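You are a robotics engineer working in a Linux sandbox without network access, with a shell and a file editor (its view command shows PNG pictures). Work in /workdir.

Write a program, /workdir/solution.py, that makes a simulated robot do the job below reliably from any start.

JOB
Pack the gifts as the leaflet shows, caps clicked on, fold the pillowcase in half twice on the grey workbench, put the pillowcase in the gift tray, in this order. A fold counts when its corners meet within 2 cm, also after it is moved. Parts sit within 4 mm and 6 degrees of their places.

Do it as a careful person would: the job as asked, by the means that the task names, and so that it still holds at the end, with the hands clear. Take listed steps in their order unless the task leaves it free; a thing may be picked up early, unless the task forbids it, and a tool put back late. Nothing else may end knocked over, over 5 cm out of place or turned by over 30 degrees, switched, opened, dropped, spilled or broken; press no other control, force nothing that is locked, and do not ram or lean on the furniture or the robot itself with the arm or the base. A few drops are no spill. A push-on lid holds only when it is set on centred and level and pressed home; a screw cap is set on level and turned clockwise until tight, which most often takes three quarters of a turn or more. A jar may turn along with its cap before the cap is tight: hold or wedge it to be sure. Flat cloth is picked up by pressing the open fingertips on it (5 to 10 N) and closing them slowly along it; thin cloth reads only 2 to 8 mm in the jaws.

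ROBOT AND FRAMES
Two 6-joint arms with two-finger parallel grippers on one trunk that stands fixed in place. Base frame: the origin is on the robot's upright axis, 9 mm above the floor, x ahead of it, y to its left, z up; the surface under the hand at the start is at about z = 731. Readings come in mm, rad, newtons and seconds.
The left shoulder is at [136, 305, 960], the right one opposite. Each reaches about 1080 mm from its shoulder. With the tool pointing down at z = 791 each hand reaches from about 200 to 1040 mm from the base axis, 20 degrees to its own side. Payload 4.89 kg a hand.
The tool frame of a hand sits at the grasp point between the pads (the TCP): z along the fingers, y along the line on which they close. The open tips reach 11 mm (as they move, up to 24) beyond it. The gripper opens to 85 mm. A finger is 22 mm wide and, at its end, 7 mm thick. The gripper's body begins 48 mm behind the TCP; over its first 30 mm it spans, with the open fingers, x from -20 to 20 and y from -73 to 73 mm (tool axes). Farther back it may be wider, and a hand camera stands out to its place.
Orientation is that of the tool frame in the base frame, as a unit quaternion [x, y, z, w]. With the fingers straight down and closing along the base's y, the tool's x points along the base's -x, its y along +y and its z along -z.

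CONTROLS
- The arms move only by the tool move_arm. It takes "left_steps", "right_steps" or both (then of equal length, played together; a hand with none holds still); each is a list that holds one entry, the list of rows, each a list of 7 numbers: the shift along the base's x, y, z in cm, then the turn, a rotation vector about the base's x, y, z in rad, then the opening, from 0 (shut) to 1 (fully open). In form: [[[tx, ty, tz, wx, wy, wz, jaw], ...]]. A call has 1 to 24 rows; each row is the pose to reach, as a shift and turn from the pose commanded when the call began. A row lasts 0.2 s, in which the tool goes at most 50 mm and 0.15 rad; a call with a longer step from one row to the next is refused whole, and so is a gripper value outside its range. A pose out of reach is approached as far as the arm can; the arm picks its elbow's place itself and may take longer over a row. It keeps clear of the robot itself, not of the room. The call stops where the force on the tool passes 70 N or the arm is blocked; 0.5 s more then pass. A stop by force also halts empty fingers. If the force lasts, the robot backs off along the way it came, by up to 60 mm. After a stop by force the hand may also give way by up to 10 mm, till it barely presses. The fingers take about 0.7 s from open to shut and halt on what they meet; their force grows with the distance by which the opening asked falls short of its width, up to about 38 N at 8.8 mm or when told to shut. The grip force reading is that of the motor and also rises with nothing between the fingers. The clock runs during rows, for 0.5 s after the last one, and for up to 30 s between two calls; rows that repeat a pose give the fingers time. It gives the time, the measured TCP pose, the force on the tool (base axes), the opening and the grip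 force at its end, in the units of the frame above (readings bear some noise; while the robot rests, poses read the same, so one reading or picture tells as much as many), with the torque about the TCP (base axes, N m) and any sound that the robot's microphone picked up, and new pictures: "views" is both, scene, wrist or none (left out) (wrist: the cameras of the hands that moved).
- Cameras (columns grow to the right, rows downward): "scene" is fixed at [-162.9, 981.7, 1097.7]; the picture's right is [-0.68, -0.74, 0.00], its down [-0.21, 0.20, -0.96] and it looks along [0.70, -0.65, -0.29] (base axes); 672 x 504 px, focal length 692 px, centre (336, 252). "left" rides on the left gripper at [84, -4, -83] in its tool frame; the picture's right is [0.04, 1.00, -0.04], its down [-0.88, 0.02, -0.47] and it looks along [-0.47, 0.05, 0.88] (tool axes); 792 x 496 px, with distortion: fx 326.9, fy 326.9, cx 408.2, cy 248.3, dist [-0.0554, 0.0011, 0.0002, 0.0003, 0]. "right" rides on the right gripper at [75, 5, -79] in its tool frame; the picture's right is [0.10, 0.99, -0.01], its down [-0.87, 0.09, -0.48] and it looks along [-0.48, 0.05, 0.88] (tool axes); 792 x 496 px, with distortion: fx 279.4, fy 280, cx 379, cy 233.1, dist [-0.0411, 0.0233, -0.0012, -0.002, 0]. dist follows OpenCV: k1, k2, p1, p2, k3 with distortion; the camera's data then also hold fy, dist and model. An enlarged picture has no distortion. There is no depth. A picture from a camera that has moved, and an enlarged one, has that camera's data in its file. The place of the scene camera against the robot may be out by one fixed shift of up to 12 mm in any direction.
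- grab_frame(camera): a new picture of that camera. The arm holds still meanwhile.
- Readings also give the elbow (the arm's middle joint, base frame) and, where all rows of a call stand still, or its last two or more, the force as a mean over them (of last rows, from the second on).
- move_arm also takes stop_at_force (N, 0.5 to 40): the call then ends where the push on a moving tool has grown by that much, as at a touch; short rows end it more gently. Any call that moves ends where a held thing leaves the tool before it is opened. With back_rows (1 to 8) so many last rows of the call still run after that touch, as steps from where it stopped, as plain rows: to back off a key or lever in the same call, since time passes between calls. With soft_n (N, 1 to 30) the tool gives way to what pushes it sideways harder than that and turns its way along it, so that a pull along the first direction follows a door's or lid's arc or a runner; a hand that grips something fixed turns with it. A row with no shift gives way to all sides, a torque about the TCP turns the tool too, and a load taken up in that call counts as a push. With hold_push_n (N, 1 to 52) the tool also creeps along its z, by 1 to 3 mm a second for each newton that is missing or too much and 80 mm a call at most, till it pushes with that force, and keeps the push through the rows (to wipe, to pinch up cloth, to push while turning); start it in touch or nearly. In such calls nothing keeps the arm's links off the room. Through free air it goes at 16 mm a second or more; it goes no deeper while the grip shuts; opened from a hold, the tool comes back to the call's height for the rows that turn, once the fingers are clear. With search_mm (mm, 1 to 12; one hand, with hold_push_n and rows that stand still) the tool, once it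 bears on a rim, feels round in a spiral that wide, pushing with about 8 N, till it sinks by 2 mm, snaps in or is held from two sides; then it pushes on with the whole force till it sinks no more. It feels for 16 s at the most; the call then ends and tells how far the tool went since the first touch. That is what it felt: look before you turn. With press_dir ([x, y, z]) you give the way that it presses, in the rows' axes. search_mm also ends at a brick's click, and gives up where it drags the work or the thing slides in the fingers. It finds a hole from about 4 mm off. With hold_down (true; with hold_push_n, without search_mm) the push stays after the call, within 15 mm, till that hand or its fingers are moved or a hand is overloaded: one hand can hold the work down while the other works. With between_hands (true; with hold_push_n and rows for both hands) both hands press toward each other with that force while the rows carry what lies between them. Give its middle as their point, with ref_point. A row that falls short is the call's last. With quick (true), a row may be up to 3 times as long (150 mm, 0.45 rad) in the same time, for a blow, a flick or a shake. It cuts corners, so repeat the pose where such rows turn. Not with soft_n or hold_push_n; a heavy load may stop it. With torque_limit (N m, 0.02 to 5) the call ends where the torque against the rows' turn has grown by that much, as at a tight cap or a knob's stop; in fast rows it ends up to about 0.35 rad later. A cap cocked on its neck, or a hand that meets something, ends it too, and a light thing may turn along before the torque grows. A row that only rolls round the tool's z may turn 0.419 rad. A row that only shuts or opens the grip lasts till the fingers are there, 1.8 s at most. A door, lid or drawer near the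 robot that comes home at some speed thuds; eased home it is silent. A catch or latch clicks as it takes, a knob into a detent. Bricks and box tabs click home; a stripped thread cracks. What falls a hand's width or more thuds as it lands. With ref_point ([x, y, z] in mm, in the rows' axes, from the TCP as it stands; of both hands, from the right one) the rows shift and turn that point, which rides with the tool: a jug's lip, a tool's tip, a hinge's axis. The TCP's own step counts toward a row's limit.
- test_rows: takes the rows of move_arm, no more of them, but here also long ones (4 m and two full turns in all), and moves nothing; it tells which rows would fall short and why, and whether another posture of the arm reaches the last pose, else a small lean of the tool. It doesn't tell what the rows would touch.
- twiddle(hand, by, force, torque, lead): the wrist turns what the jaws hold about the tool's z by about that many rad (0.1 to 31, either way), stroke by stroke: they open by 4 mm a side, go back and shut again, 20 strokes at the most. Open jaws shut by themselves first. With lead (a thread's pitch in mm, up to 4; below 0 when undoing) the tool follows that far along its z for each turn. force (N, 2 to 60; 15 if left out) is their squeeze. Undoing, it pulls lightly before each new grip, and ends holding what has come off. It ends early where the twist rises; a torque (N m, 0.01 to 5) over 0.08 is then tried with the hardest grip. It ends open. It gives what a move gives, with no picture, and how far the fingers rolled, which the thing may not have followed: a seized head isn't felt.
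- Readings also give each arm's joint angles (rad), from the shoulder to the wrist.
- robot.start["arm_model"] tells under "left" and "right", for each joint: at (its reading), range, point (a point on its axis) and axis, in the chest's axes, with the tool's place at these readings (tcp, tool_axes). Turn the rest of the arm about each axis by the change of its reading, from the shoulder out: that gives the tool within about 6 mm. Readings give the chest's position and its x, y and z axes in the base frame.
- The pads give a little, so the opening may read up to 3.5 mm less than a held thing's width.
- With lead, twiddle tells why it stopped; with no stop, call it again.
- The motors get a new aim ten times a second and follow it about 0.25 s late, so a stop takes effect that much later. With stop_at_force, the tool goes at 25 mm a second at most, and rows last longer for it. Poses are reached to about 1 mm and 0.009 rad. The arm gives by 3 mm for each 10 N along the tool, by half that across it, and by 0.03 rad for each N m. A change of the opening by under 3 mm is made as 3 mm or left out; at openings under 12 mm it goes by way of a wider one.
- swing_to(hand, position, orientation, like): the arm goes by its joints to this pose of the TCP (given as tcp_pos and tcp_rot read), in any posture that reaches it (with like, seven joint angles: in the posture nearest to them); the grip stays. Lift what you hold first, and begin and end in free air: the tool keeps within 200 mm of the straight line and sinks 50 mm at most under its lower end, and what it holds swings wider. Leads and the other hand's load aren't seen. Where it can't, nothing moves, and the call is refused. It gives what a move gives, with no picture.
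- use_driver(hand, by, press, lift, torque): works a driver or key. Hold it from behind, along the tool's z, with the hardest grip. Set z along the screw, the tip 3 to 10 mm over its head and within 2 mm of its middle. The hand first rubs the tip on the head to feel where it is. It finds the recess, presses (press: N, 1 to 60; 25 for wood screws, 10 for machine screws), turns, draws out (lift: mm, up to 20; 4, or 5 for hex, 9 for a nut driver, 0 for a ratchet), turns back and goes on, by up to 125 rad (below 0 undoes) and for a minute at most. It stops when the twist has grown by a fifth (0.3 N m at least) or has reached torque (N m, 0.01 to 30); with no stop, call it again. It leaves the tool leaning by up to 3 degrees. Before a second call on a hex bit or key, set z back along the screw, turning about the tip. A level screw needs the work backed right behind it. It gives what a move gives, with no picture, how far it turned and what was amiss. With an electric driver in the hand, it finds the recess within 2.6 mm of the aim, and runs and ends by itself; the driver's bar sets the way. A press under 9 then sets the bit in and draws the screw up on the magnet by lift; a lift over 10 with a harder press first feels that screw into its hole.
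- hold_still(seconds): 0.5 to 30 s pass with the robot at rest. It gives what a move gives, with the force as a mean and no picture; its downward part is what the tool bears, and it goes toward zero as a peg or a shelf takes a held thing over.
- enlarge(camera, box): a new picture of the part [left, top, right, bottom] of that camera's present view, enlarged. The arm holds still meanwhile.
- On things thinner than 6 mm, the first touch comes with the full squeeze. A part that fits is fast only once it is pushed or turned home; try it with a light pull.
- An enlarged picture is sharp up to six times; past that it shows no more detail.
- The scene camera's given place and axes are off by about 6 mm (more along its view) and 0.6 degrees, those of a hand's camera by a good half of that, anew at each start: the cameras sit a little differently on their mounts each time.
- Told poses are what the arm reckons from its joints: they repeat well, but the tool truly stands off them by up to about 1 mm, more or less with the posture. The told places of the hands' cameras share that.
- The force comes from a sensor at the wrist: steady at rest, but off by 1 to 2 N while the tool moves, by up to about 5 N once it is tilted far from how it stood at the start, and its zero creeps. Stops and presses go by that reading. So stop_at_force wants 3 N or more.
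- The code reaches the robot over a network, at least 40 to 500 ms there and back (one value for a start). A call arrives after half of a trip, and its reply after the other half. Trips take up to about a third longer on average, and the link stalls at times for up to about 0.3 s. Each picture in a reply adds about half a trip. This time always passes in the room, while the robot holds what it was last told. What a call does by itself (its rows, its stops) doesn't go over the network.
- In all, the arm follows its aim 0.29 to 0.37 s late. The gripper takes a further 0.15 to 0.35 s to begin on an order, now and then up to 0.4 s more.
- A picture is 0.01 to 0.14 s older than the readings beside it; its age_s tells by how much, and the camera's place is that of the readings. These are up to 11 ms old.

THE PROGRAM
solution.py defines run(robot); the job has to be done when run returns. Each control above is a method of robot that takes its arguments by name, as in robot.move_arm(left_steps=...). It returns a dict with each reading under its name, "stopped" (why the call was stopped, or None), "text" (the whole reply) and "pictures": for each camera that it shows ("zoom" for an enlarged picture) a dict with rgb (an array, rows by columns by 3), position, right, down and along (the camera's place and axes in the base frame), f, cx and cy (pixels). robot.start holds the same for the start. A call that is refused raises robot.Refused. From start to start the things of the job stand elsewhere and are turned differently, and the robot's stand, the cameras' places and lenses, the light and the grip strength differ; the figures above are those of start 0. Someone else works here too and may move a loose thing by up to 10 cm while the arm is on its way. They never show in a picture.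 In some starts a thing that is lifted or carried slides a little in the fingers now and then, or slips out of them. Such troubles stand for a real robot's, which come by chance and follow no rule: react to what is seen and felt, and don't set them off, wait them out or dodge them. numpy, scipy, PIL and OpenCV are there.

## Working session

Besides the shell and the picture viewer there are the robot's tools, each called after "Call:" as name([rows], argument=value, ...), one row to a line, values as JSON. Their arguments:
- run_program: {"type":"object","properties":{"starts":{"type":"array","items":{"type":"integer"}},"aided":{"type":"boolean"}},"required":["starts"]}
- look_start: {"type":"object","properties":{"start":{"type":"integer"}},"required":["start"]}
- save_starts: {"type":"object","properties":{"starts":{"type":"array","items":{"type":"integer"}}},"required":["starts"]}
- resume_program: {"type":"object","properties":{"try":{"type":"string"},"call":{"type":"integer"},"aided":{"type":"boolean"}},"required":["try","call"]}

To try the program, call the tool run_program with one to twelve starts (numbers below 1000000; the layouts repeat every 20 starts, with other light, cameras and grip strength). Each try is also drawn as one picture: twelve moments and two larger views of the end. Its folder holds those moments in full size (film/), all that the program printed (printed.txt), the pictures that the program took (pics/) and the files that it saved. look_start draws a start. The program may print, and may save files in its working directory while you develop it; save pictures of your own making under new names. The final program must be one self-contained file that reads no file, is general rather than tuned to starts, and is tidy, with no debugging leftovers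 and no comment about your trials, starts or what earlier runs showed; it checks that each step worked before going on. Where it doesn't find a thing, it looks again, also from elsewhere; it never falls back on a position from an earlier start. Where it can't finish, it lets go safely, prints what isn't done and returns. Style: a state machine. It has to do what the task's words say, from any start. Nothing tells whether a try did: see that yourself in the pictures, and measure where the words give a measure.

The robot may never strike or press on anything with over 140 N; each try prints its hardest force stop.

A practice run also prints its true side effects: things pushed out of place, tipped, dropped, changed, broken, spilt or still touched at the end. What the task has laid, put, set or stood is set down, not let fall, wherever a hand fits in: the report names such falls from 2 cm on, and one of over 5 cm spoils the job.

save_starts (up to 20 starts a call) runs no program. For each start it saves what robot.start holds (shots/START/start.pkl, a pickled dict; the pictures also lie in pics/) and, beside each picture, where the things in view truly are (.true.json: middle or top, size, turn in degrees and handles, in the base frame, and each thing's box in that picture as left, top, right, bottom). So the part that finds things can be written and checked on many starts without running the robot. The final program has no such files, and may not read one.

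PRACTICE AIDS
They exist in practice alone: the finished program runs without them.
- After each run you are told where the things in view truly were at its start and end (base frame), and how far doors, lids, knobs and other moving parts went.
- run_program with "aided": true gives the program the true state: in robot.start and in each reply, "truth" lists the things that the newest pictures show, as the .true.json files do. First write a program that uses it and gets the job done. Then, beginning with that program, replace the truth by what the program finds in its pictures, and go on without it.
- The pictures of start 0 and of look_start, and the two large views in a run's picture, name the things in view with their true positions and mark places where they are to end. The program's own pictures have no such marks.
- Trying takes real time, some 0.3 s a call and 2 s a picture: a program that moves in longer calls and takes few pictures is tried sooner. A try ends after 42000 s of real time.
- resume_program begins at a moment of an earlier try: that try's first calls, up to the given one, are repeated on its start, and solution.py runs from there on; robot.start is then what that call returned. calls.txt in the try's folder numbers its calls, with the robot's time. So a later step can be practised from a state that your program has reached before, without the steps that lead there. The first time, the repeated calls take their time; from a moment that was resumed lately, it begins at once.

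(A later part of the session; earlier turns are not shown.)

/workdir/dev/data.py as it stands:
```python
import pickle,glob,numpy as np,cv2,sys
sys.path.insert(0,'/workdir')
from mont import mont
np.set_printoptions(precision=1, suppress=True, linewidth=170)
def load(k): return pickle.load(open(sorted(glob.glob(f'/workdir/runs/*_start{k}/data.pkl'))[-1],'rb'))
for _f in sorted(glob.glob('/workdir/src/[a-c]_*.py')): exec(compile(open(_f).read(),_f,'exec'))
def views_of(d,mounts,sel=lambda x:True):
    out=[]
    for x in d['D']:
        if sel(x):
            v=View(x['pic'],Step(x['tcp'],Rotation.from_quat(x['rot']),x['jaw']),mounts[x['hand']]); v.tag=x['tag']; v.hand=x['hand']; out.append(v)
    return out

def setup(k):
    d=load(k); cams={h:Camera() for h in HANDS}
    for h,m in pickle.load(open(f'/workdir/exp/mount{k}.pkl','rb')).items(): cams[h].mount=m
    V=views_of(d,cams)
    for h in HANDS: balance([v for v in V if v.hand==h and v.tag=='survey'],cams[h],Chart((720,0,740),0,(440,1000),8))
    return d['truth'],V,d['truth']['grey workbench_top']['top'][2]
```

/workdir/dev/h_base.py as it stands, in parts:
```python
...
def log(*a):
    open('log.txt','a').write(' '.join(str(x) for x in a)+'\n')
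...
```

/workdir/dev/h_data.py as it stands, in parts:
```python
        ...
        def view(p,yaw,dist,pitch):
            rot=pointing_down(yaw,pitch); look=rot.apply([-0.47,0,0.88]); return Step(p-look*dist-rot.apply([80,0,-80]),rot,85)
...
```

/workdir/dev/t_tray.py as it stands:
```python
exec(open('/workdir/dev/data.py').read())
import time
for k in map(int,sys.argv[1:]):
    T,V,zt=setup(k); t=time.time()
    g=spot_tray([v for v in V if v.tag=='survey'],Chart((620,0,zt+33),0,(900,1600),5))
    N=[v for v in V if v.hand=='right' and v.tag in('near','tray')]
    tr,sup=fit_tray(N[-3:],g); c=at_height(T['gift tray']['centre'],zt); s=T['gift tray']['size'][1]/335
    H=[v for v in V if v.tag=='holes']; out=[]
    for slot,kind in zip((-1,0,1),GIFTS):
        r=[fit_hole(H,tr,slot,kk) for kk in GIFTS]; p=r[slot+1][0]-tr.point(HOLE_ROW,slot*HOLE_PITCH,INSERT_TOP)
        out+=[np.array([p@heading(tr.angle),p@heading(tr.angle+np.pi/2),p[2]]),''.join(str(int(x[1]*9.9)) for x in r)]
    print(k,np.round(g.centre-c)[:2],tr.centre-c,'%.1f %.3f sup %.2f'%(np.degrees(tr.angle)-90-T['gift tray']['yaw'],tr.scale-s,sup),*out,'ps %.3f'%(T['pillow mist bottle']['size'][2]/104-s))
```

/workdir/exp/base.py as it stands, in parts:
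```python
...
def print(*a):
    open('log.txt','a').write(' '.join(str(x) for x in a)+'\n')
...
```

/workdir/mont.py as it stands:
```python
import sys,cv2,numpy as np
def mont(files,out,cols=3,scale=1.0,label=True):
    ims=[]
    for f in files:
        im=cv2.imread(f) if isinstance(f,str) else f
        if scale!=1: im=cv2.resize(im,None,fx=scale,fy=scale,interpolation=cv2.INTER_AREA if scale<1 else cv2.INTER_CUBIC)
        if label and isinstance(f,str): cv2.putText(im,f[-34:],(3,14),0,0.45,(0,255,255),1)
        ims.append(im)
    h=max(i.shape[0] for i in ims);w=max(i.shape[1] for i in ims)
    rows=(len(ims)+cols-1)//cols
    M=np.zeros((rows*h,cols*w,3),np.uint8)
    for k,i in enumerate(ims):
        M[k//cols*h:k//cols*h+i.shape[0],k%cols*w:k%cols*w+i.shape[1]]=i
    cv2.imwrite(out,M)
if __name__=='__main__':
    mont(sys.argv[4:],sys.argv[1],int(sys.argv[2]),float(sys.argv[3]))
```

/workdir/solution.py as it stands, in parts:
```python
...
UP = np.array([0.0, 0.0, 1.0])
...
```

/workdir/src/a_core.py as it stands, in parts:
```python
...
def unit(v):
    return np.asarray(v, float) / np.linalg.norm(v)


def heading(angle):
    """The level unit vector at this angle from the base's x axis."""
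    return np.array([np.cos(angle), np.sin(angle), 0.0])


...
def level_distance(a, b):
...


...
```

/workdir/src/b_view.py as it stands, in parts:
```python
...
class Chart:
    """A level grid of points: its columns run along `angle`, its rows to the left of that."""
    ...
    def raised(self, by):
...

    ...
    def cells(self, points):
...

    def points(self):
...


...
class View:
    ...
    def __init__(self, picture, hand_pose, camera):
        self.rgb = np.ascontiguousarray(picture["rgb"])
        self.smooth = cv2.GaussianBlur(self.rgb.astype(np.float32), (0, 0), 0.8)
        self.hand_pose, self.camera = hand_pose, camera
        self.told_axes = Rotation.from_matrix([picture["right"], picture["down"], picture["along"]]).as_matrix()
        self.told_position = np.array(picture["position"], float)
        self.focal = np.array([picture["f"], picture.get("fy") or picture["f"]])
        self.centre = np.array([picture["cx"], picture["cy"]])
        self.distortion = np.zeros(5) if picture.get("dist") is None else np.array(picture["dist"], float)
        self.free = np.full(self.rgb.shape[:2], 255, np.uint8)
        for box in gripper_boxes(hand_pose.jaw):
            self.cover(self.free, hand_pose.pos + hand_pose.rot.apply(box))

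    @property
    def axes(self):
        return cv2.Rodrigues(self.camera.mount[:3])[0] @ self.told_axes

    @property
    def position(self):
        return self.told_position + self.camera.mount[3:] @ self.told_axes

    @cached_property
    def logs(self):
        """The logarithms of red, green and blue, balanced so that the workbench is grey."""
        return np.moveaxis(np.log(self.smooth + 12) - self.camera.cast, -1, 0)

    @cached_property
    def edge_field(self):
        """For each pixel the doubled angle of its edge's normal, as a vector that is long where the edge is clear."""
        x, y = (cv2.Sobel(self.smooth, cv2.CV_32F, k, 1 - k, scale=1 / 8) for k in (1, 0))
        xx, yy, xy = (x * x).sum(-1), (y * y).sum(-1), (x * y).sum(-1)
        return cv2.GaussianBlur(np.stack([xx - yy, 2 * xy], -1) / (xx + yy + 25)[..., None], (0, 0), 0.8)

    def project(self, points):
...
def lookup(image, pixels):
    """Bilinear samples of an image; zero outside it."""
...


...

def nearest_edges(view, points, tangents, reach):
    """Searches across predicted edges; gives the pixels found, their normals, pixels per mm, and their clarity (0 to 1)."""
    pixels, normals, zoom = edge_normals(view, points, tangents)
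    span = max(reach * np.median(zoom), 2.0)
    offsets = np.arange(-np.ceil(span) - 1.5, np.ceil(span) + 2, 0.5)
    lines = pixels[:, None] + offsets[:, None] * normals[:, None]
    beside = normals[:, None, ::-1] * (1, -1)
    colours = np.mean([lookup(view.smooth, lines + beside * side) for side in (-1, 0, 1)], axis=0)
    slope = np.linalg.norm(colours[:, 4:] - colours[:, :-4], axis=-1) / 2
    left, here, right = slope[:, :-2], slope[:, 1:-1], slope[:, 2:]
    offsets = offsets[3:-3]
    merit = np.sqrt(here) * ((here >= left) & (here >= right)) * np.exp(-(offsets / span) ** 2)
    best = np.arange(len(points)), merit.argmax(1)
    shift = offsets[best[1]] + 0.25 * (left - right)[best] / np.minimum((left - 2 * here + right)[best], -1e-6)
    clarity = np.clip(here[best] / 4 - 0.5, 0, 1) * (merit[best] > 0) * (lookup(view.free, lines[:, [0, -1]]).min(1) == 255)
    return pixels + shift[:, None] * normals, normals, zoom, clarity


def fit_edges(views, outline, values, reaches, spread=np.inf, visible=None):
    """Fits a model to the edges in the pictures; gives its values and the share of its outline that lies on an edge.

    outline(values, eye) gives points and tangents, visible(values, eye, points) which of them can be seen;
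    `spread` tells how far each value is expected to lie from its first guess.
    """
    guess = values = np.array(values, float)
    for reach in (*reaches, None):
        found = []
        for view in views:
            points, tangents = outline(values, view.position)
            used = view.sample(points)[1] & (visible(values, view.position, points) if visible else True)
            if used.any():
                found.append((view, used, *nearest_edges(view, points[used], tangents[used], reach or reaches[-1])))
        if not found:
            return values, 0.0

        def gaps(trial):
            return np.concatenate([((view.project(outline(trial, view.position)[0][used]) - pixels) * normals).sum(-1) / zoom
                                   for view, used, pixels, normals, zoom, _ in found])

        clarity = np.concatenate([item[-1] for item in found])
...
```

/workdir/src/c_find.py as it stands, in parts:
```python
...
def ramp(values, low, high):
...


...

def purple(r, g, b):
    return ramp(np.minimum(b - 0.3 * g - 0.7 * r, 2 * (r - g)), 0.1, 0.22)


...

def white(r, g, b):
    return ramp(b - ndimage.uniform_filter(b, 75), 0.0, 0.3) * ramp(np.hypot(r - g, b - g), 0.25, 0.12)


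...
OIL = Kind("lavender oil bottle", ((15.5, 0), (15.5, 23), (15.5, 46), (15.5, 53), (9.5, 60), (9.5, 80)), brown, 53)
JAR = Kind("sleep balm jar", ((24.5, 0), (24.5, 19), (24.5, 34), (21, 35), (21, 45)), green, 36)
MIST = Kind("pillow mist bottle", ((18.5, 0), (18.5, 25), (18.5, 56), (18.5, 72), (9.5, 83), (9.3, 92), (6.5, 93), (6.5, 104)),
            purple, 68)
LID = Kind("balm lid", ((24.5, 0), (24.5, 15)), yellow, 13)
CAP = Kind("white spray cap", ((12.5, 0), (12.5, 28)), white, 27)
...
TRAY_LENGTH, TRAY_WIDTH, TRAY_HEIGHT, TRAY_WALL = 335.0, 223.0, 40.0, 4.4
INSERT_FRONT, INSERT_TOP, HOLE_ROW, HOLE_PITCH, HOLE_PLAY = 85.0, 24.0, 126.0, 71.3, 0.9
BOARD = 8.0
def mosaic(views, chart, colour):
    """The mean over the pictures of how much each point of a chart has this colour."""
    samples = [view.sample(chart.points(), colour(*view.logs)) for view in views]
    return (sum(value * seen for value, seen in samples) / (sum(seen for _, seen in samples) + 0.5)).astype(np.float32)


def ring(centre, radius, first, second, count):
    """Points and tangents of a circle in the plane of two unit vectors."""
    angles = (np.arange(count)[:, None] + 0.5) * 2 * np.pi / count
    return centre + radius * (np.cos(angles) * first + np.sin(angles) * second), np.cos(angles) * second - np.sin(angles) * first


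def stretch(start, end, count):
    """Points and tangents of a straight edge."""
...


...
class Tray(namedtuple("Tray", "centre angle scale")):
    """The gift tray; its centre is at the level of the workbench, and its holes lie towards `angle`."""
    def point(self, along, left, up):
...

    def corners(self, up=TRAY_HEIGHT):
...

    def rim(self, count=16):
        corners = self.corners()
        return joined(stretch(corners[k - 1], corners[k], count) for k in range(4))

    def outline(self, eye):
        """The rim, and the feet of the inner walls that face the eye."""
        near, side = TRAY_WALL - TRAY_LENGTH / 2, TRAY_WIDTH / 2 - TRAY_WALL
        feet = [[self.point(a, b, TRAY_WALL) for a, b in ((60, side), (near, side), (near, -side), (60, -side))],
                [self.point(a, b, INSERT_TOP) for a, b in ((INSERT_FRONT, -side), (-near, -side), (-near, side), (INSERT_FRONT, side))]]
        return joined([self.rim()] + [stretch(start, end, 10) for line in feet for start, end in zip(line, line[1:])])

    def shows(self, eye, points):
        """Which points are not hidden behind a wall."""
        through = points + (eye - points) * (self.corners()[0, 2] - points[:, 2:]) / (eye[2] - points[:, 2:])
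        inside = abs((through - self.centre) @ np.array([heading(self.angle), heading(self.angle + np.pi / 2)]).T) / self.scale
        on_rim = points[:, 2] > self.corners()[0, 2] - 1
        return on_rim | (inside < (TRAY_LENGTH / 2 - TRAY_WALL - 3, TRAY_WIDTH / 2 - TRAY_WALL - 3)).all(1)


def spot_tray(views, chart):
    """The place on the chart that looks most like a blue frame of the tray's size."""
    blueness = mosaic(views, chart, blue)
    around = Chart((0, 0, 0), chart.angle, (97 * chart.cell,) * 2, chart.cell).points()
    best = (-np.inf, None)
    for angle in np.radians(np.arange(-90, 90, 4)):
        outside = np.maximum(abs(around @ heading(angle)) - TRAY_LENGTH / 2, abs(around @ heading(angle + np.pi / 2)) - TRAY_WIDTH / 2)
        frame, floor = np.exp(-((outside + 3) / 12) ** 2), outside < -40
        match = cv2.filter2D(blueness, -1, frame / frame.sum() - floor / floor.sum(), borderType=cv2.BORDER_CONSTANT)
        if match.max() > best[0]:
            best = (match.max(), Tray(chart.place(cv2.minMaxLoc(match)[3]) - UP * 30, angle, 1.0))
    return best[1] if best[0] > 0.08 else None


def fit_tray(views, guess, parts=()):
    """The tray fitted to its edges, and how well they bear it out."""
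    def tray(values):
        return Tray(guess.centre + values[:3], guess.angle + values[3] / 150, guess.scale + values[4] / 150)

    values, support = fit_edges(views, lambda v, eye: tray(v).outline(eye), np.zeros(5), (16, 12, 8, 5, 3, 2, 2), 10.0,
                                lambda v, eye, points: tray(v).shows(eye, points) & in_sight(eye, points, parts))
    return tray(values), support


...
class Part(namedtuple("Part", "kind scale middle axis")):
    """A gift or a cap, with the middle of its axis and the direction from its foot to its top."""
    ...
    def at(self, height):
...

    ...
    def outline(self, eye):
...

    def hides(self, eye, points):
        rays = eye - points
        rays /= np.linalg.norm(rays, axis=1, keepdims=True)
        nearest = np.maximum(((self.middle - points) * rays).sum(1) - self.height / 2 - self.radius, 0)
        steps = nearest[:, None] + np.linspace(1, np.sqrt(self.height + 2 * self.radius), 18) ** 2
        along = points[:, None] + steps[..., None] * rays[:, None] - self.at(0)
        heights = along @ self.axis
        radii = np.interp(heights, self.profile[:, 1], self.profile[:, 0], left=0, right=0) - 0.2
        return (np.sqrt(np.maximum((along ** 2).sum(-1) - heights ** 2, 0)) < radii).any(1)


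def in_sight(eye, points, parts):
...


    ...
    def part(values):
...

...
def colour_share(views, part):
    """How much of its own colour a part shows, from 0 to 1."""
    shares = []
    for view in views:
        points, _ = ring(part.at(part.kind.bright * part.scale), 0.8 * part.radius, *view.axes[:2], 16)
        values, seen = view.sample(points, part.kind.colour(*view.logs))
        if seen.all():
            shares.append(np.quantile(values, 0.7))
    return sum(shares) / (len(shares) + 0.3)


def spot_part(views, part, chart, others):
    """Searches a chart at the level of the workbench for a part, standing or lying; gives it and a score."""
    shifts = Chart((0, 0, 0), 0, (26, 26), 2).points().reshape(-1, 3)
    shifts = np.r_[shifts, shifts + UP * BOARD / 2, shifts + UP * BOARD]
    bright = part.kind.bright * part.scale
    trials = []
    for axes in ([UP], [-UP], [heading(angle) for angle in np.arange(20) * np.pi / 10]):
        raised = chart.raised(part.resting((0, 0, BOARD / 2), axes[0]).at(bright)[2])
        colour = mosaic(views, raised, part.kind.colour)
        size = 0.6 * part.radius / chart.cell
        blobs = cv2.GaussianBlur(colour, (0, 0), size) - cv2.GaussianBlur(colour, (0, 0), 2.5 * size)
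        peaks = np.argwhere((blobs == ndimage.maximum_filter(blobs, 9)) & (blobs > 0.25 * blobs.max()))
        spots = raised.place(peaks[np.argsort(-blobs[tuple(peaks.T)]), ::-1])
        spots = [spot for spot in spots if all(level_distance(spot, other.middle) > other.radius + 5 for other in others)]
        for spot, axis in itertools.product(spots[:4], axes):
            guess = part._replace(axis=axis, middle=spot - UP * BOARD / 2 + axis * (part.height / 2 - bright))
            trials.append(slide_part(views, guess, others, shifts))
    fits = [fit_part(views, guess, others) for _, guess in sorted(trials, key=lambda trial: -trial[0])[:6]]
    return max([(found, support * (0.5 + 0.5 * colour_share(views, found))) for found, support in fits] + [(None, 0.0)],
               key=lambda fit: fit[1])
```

```bash
cd /workdir && python3 - <<'E'
s=open('/workdir/src/b_view.py').read()
s=s.replace('''def nearest_edges(view, points, tangents, reach):
    """Searches across predicted edges; gives the pixels found, their normals, pixels per mm, and their clarity (0 to 1)."""''','''def nearest_edges(view, points, tangents, reach, colour=None):
    """Searches across predicted edges; gives the pixels found, their normals, pixels per mm, and their clarity (0 to 1).

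    With `colour`, only edges count that have more of it to the left of their tangent.
    """''').replace('''    colours = np.mean([lookup(view.smooth, lines + beside * side) for side in (-1, 0, 1)], axis=0)
    slope = np.linalg.norm(colours[:, 4:] - colours[:, :-4], axis=-1) / 2
''','''    values = np.mean([lookup(view.layer(colour) if colour else view.smooth, lines + beside * side) for side in (-1, 0, 1)], axis=0)
    slope = (values[:, 4:] - values[:, :-4]) / 2
    slope = np.maximum(slope * 200, 0) if colour else np.linalg.norm(slope, axis=-1)
''').replace("spread=np.inf, visible=None):","spread=np.inf, visible=None, colour=None):").replace("reach or reaches[-1])))","reach or reaches[-1], colour)))")
s=s.replace('''    @cached_property
    def logs(self):
        """The logarithms of red, green and blue, balanced so that the workbench is grey."""
        return np.moveaxis(np.log(self.smooth + 12) - self.camera.cast, -1, 0)
''','''    def layer(self, colour):
        """A colour measure of the logarithms of red, green and blue, balanced so that the workbench is grey."""
        if colour not in self.layers:
            self.layers[colour] = colour(*np.moveaxis(np.log(self.smooth + 12) - self.camera.cast, -1, 0))
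        return self.layers[colour]
''').replace('''        self.hand_pose, self.camera = hand_pose, camera
''','''        self.camera, self.layers = camera, {}
''')
open('/workdir/src/b_view.py','w').write(s)
s=open('/workdir/src/c_find.py').read()
s=s.replace("part.kind.colour(*view.logs)","view.layer(part.kind.colour)").replace("colour(*view.logs)","view.layer(colour)")
s=s.replace('''def purple(''','''def bluish(r, g, b):
    return b - r


def purple(''')
s=s.replace("stretch(start, end, 10) for line in feet","stretch(end, start, 10) for line in feet").replace('''"""The rim, and the feet of the inner walls that face the eye."""''','''"""The rim and the feet of the inner walls, all with the blue to their left."""''')
s=s.replace('''        """Which points are not hidden behind a wall."""
        through = points + (eye - points) * (self.corners()[0, 2] - points[:, 2:]) / (eye[2] - points[:, 2:])
        inside = abs((through - self.centre) @ np.array([heading(self.angle), heading(self.angle + np.pi / 2)]).T) / self.scale
        on_rim = points[:, 2] > self.corners()[0, 2] - 1
        return on_rim | (inside < (TRAY_LENGTH / 2 - TRAY_WALL - 3, TRAY_WIDTH / 2 - TRAY_WALL - 3)).all(1)
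''','''        """Which points of the outline are seen from within the walls."""
        top = self.corners()[0, 2]
        through = points + (eye - points) * (top + 1 - points[:, 2:]) / (eye[2] - points[:, 2:])
        return self.outside(through) < np.where(points[:, 2] > top - 1, 0, -TRAY_WALL - 1)
''').replace('''    def rim(self''','''    def outside(self, points):
        """How far points lie outside the walls, seen from above; below zero within them."""
        return np.maximum(abs((points - self.centre) @ heading(self.angle)) - self.scale * TRAY_LENGTH / 2,
                          abs((points - self.centre) @ heading(self.angle + np.pi / 2)) - self.scale * TRAY_WIDTH / 2)

    def rim(self''')
s=s.replace('''    for angle in np.radians(np.arange(-90, 90, 4)):
        outside = np.maximum(abs(around @ heading(angle)) - TRAY_LENGTH / 2, abs(around @ heading(angle + np.pi / 2)) - TRAY_WIDTH / 2)
''','''    for angle, scale in itertools.product(np.radians(np.arange(-90, 90, 4)), (0.92, 1.0, 1.08)):
        outside = Tray(np.zeros(3), angle, scale).outside(around)
''').replace("- UP * 30, angle, 1.0))","- UP * 30, angle, scale))").replace("& in_sight(eye, points, parts))\n    return tray","& in_sight(eye, points, parts), bluish)\n    return tray").replace("def outline(self, eye):\n        \"\"\"The rim","def outline(self):\n        \"\"\"The rim").replace("tray(v).outline(eye)","tray(v).outline()")
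open('/workdir/src/c_find.py','w').write(s)
E
cat > dev/t_parts.py <<'E'
exec(open('/workdir/dev/data.py').read())
import time
cv2.setNumThreads(1)
for k in map(int,sys.argv[2:]):
    T,V,zt=setup(k); t=time.time(); s=T['gift tray']['size'][1]/335
    N=[v for v in V if v.hand=='left' and v.tag in sys.argv[1].split(',')]; found=[]; out=[]
    for kind in (MIST,JAR,OIL,LID,CAP):
        p,sc=spot_part(N,Part(kind,s,np.zeros(3),UP),Chart((620,100,zt),0,(700,1300),4),found); tt=T[kind.name]
        found.append(p); e=p.middle-tt['centre']
        out.append('%s %4.1f %4.1f t%3d/%-2d %.2f'%(kind.name.split()[-2][:2],np.hypot(*e[:2]),e[2],np.degrees(p.tilt),tt['tilt'],sc)+('!' if np.linalg.norm(e)>4 else ' '))
    print(k,*out,'%.0fs'%(time.time()-t),flush=True)
E
python3 dev/t_tray.py $(seq 2000 2019) | cut -c1-110 & OMP_NUM_THREADS=1 python3 dev/t_parts.py near $(seq 2000 2019) > exp/p.txt; wait; cat exp/p.txt
```

```text
2000 [-0.  2.] [0.4 0.7 0.1] -0.5 0.004 sup 0.80 [-1.1  0.1  0.1] 903 [-0.9 -0.2 -0.3] 492 [-1.  -0.5 -0.1] 31
2001 [ 0. -2.] [-0.2 -0.5 -1.1] -0.2 0.005 sup 0.73 [-0.5  0.5  0.1] 903 [-0.4  0.3 -0.3] 292 [-0.4  0.1 -0. ]
2002 [-0.  0.] [-0.5  0.6 -1.2] -0.1 0.007 sup 0.61 [-0.3  0.1 -0.9] 913 [-0.1 -0.1 -1.1] 394 [-0.  -0.1 -0.9]
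2003 [-2. -0.] [-0.4  0.5 -1.8] 0.2 0.007 sup 0.76 [-0.5  0.3 -0.7] 903 [-0.5  0.  -1. ] 191 [-0.6 -0.1 -0.8] 
2004 [0. 0.] [-0.7  0.3 -1.7] 0.0 0.009 sup 0.71 [-0.7  0.7 -0.5] 903 [-0.6  0.5 -0.8] 493 [-0.5  0.3 -0.6] 41
2005 [0. 0.] [-0.9  0.3 -1.1] 0.1 0.009 sup 0.67 [-0.9  0.5 -0.7] 903 [-0.6  0.3 -0.9] 392 [-0.5  0.1 -0.6] 31
2006 [4. 2.] [-0.2  0.9 -1.4] -0.1 0.007 sup 0.77 [-0.2  0.4 -0.6] 903 [-0.2  0.3 -1. ] 191 [-0.3  0.2 -0.8] 3
2007 [0. 4.] [-0.2  0.3 -1.5] -0.2 0.005 sup 0.78 [-0.4  0.4 -0.7] 903 [-0.3  0.3 -1.1] 192 [-0.3  0.2 -0.9] 3
2008 [-2.  2.] [-0.7  0.4 -2.6] 0.1 0.009 sup 0.84 [-0.7  0.7 -0.5] 902 [-0.6  0.3 -0.6] 392 [-0.6  0.1 -0.4] 
2009 [4. 0.] [ 0.2 -0.2 -0.7] -0.2 0.007 sup 0.74 [-0.7  0.3 -0.7] 913 [-0.5  0.1 -1. ] 393 [-0.5 -0.  -0.8] 4
2010 [-2.  2.] [-1.   0.6 -0.1] 0.4 0.008 sup 0.77 [-0.3  0.3 -1. ] 923 [-0.2  0.1 -1.2] 192 [-0.2 -0.  -0.9] 
2011 [-4. -0.] [ 0.  -0.2 -1.9] -0.2 0.006 sup 0.73 [-1.3  0.6 -0.1] 902 [-1.   0.4 -0.4] 392 [-1.1  0.2 -0.1]
2012 [ 2. -0.] [-0.8 -0.2 -2.2] 0.2 0.006 sup 0.78 [-0.5  0.2 -0.9] 903 [-0.4  0.2 -1.1] 393 [-0.4  0.2 -0.9] 
2013 [ 0. -2.] [ 0.6 -0.  -0.2] -0.0 0.006 sup 0.76 [-1.1  0.4  0.2] 913 [-0.9  0.  -0.1] 292 [-1.  -0.3  0.2]
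2014 [-6.  2.] [-0.5 -0.6 -0.7] -0.3 0.008 sup 0.75 [-1.4  0.4 -0. ] 902 [-1.1  0.2 -0.3] 493 [-1.2  0.  -0.1]
2015 [0. 0.] [ 1.2 -0.2 -1. ] -0.1 0.005 sup 0.71 [-1.   0.4 -0.5] 902 [-0.9  0.4 -0.7] 392 [-0.8  0.3 -0.5] 4
2016 [ 4. -0.] [ 0.  -1.2 -0.7] 0.2 0.006 sup 0.71 [-0.4  0.6 -1. ] 914 [-0.3  0.4 -1.3] 493 [-0.3  0.2 -1.1] 
2017 [-2.  2.] [-0.8  0.4 -1.3] 0.1 0.006 sup 0.72 [-0.2  0.6 -1.2] 903 [-0.2  0.3 -1.3] 292 [-0.3  0.1 -1.1] 
2018 [2. 0.] [ 0.2 -0.1 -0.7] -0.1 0.006 sup 0.74 [-0.6  0.6 -1.1] 902 [-0.5  0.5 -1.4] 292 [-0.6  0.4 -1.2] 3
2019 [0. 2.] [-0.4  0.2 -1.2] -0.1 0.008 sup 0.69 [-0.5  0.3 -1.4] 924 [-0.4  0.2 -1.6] 293 [-0.3  0.  -1.5] 4
2000 mi  0.2 -0.2 t  0/0  0.64  ba  0.6  0.8 t  1/0  0.64  oi  0.7  0.0 t  0/0  0.70  ba  0.4 -0.8 t179/0  0.83  sp  0.5 -1.0 t  1/0  0.83  3s
2001 mi  1.5  0.5 t  0/0  0.67  ba  1.1  0.4 t  0/0  0.63  oi  1.1  0.8 t  1/0  0.66  ba  0.5  0.3 t179/0  0.82  sp  0.7  0.1 t  2/0  0.75  3s
2002 mi  0.7  1.4 t  0/0  0.67  ba  0.8 -0.6 t  6/12 0.51  oi  0.7  0.6 t  0/0  0.70  ba  1.2  0.0 t  0/0  0.73  sp  0.8  0.1 t  1/0  0.72  3s
2003 mi  0.4  0.9 t  1/0  0.60  ba  0.3  0.5 t  2/0  0.62  oi 435.9 -28.2 t 90/0  0.32! ba  0.5 -0.4 t  0/0  0.82  sp  0.3 -0.2 t  1/0  0.81  3s
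2004 mi  0.4  1.1 t  0/0  0.68  ba  1.0  2.2 t  0/0  0.65  oi  0.3  1.6 t  1/0  0.65  ba  0.4  0.6 t  0/0  0.83  sp  0.5  1.0 t  1/0  0.86  3s
2005 mi  0.6  2.2 t  1/0  0.60  ba  0.6  2.8 t  2/0  0.59  oi  1.1  1.1 t  0/0  0.62  ba  0.7  2.1 t  0/0  0.69  sp  1.5  2.1 t 89/90 0.74  3s
2006 mi  0.9  0.3 t  0/0  0.66  ba  0.4  1.0 t  0/0  0.60  oi  0.5  1.4 t  0/0  0.61  ba  0.6 -0.3 t179/0  0.79  sp  0.9 -0.6 t  1/0  0.61  3s
2007 mi  1.1 -0.6 t  0/0  0.70  ba  1.4  0.2 t  0/0  0.55  oi  1.2  0.4 t  0/0  0.65  ba  0.9 -0.2 t178/0  0.81  sp  0.6 -1.0 t  1/0  0.83  3s
2008 mi  0.8  0.9 t  0/0  0.64  ba  2.9  2.8 t  6/14 0.43  oi  0.8  1.1 t  0/0  0.62  ba  1.3  0.0 t179/0  0.82  sp  0.9  0.1 t  1/0  0.81  3s
2009 mi  0.4  0.4 t  0/0  0.60  ba  0.9  0.6 t  0/0  0.62  oi 445.0  8.3 t 89/90 0.35! ba  0.7  0.2 t  0/0  0.81  sp  0.6 -0.6 t  1/0  0.73  2s
2010 mi  0.7 -0.5 t  0/0  0.70  ba  2.8 -5.7 t179/17 0.51! oi  0.3  0.2 t  0/0  0.57  ba  0.7 -0.9 t179/0  0.85  sp  0.9 -1.5 t  1/0  0.79  3s
2011 mi  2.0  1.4 t  1/0  0.61  ba  1.2  2.6 t  0/0  0.54  oi  1.1  1.2 t  1/0  0.64  ba  1.9  0.1 t  0/0  0.75  sp  1.1  0.5 t  1/0  0.83  3s
2012 mi  0.2 -0.0 t  0/0  0.61  ba  0.7 -0.2 t  0/0  0.56  oi  0.7  0.5 t  0/0  0.60  ba  0.9 -0.9 t  0/0  0.82  sp  0.5 -1.4 t  2/0  0.74  3s
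2013 mi  1.3  1.4 t  0/0  0.67  ba  1.6  1.0 t  1/0  0.68  oi  1.8  0.2 t  0/0  0.67  ba  2.0 -0.5 t170/10 0.89  sp  1.2 -0.6 t  0/0  0.86  3s
2014 mi  0.4  0.2 t  1/0  0.60  ba  0.1 -0.4 t  7/13 0.56  oi  0.7  0.6 t  1/0  0.67  ba  0.3 -0.1 t179/0  0.84  sp  0.6 -0.8 t  0/0  0.83  3s
2015 mi  0.1  0.6 t  0/0  0.68  ba  1.3 -4.3 t177/0  0.54! oi  1.3  1.3 t  0/0  0.71  ba  1.3  1.1 t  0/0  0.85  sp  1.2  0.2 t  0/0  0.85  3s
2016 mi  1.0  0.1 t  0/0  0.50  ba  1.3 -8.2 t179/0  0.51! oi 33.0  2.9 t 88/90 0.34! ba 520.1 14.3 t 88/0  0.60! sp 146.4 -0.8 t 80/90 0.67! 3s
2017 mi  0.7  0.4 t 90/90 0.62  ba  0.9  1.5 t  1/0  0.67  oi  0.1  0.6 t  0/0  0.65  ba  0.5  0.3 t  0/0  0.84  sp  0.5 -0.6 t  1/0  0.84  3s
2018 mi  0.3  0.2 t  0/0  0.67  ba  0.3  1.1 t  0/0  0.70  oi  0.4  0.8 t  0/0  0.63  ba  0.9  0.4 t179/0  0.86  sp  0.4 -0.5 t  0/0  0.87  3s
2019 mi  0.7  0.7 t 90/90 0.58  ba  1.6 -7.1 t169/12 0.51! oi  0.7 -0.2 t  1/0  0.65  ba  0.3 -0.7 t 11/11 0.83  sp  0.5 -0.4 t178/0  0.82  4s
```

```bash
cd /workdir && python3 - <<'E'
s=open('/workdir/src/c_find.py').read()
s=s.replace("(21, 35), (21, 45))","(21, 35), (21, 44), (19, 45))").replace("85.0, 24.0, 126.0, 71.3, 0.9","85.0, 23.0, 126.0, 71.3, 0.9")
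s=s.replace('''def white(''','''def grey(r, g, b):
    return ramp(np.hypot(r - g, b - g), 0.13, 0.07)


def wooden(r, g, b):
    return ramp(np.minimum(g - b, 2 * (r - g) + 0.1), 0.06, 0.16)


def white(''')
s=s.replace('''def ring(''','''def largest_patch(mask):
    labels, count = ndimage.label(mask)
    return labels == 1 + np.argmax(np.bincount(labels.ravel(), minlength=2)[1:])


class Bench:
    """The workbench as the pictures show it: its extent, its bare places and the wooden board on it."""

    def __init__(self, views, chart):
        self.chart = chart
        bare = largest_patch(ndimage.binary_opening(mosaic(views, chart, grey) > 0.6, iterations=2))
        self.hull = cv2.convexHull(np.argwhere(bare)[:, ::-1].astype(np.float32))
        self.room = (ndimage.distance_transform_edt(bare) * chart.cell).astype(np.float32)
        wood = ndimage.binary_opening(mosaic(views, chart.raised(BOARD), wooden) > 0.5, iterations=4)
        self.board = np.reshape([point for point in chart.raised(BOARD).points()[wood] if self.inside(point) > 0], (-1, 3))

    def inside(self, point):
        """How far a point lies within the bench's edges."""
        return cv2.pointPolygonTest(self.hull, self.chart.cells(point).tolist(), True) * self.chart.cell

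    def bare_round(self, points):
        return lookup(self.room, self.chart.cells(points))


def ring(''')
s=s.replace("def spot_part(views, part, chart, others):","def spot_part(views, part, bench, others):").replace("Searches a chart at the level of the workbench for a part","Searches the workbench for a part").replace("raised = chart.raised(part","raised = bench.chart.raised(part").replace("part.radius / chart.cell","part.radius / raised.cell")
s=s.replace('''(blobs > 0.25 * blobs.max()))''','''(blobs > 0.02))''').replace('''        spots = [spot for spot in spots if all(level_distance(spot, other.middle) > other.radius + 5 for other in others)]
''','''        spots = [spot for spot in spots if bench.inside(spot) > 0 and not any(other.covers(spot) for other in others)]
''').replace("for axes in ([UP], [-UP], [heading","for axes in ([UP] + [unit(UP + heading(angle) / 4) for angle in np.arange(8) * np.pi / 4], [-UP],\n                 [heading").replace("spots[:4]","spots[:5]")
s=s.replace('''    def hides(self, eye, points):
        rays''','''    def covers(self, point):
        """Whether the part stands or lies over this point."""
        return min(level_distance(point, self.at(height)) for height in np.linspace(0, self.height, 6)) < self.radius + 4

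    def hides(self, eye, points):
        rays''')
s=s.replace('''    def shows(self''','''    def covers(self, point):
        return self.outside(point) < 0 and (point - self.centre) @ heading(self.angle) > INSERT_FRONT * self.scale

    def hides(self, eye, points):
        """Which points are sunk in the insert or lie behind a wall."""
        top, insert = self.corners()[0, 2], self.point(INSERT_FRONT, 0, INSERT_TOP + 1)
        through = points + (eye - points) * np.maximum(top - points[:, 2:], 0) / (eye[2] - points[:, 2:])
        within = self.outside(points) < 0
        sunk = within & (points[:, 2] < insert[2]) & ((points - insert) @ heading(self.angle) > 0)
        return sunk | (within != (self.outside(through) < np.where(within, -TRAY_WALL, 0)))

    def shows(self''')
s=s.replace("    return tray(values), support","    return tray(values + (0, 0, 1.2, 0, -1.0)), support       # the blue bleeds a little over its edges")
open('/workdir/src/c_find.py','w').write(s)
s=open('/workdir/dev/t_parts.py').read()
s=s.replace("Chart((620,100,zt),0,(700,1300),4)","B").replace("    for kind in","    B=Bench([v for v in V if v.tag in ('survey','near')],Chart((640,0,zt),0,(840,1700),4))\n    for kind in")
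s=s.replace("    print(k,*out","    out=[o for o in out if '!' in o or 't  0/0' not in o and 't  1/0' not in o and 't17' not in o or float(o[-5:-1])<0.5]\n    print(k,*out")
open('/workdir/dev/t_parts.py','w').write(s)
E
export OMP_NUM_THREADS=1; python3 dev/t_parts.py survey,start $(seq 2000 2019) > exp/q.txt & python3 dev/t_parts.py near $(seq 2000 2019) > exp/p.txt; wait; cat exp/p.txt; grep -o -E "^20..|[a-z]{2} +[0-9.]+ +[-0-9.]+ t[ 0-9/]+ [0-9.]+!" exp/q.txt | tr '\n' ' '; python3 mont.py v/a.jpg 2 0.8 $(ls runs/025_start2016/pics/*left.png | sed -n 6,9p)
```

```text
2000 4s
2001 sp  0.7  0.1 t  2/0  0.75  5s
2002 ba  0.8  0.8 t 13/12 0.58  4s
2003 5s
2004 5s
2005 sp  1.5  2.1 t 89/90 0.74  5s
2006 5s
2007 ba  1.3 -9.2 t179/0  0.54! 5s
2008 ba  1.1  1.5 t 14/14 0.54  5s
2009 oi  1.0  0.8 t 91/90 0.37  4s
2010 ba  0.0 -0.2 t 18/17 0.64  5s
2011 4s
2012 ba  0.6  0.6 t  3/0  0.60  sp  0.5 -1.4 t  2/0  0.74  5s
2013 4s
2014 ba  0.3  1.4 t 12/13 0.69  5s
2015 4s
2016 ba  1.3 -8.2 t179/0  0.52! oi 23.7 -4.6 t 89/90 0.39! ba 73.0 -9.3 t 17/0  0.22! sp  0.9  2.7 t 17/90 0.34  5s
2017 mi  0.7  0.4 t 90/90 0.62  5s
2018 ba  0.4  1.3 t  2/0  0.69  5s
2019 mi  0.7  0.7 t 90/90 0.58  ba  1.6 -7.3 t169/12 0.52! ba  0.4 -0.8 t 10/11 0.83  5s
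2000 2001 2002 2003 2004 2005 2006 2007 ba  1.8 -9.0 t178/0  0.58! 2008 2009 oi 681.9 11.4 t 91/90 0.33! 2010 2011 2012 2013 2014 2015 2016 oi 32.1  0.1 t 92/90 0.37! 2017 2018 2019 
```

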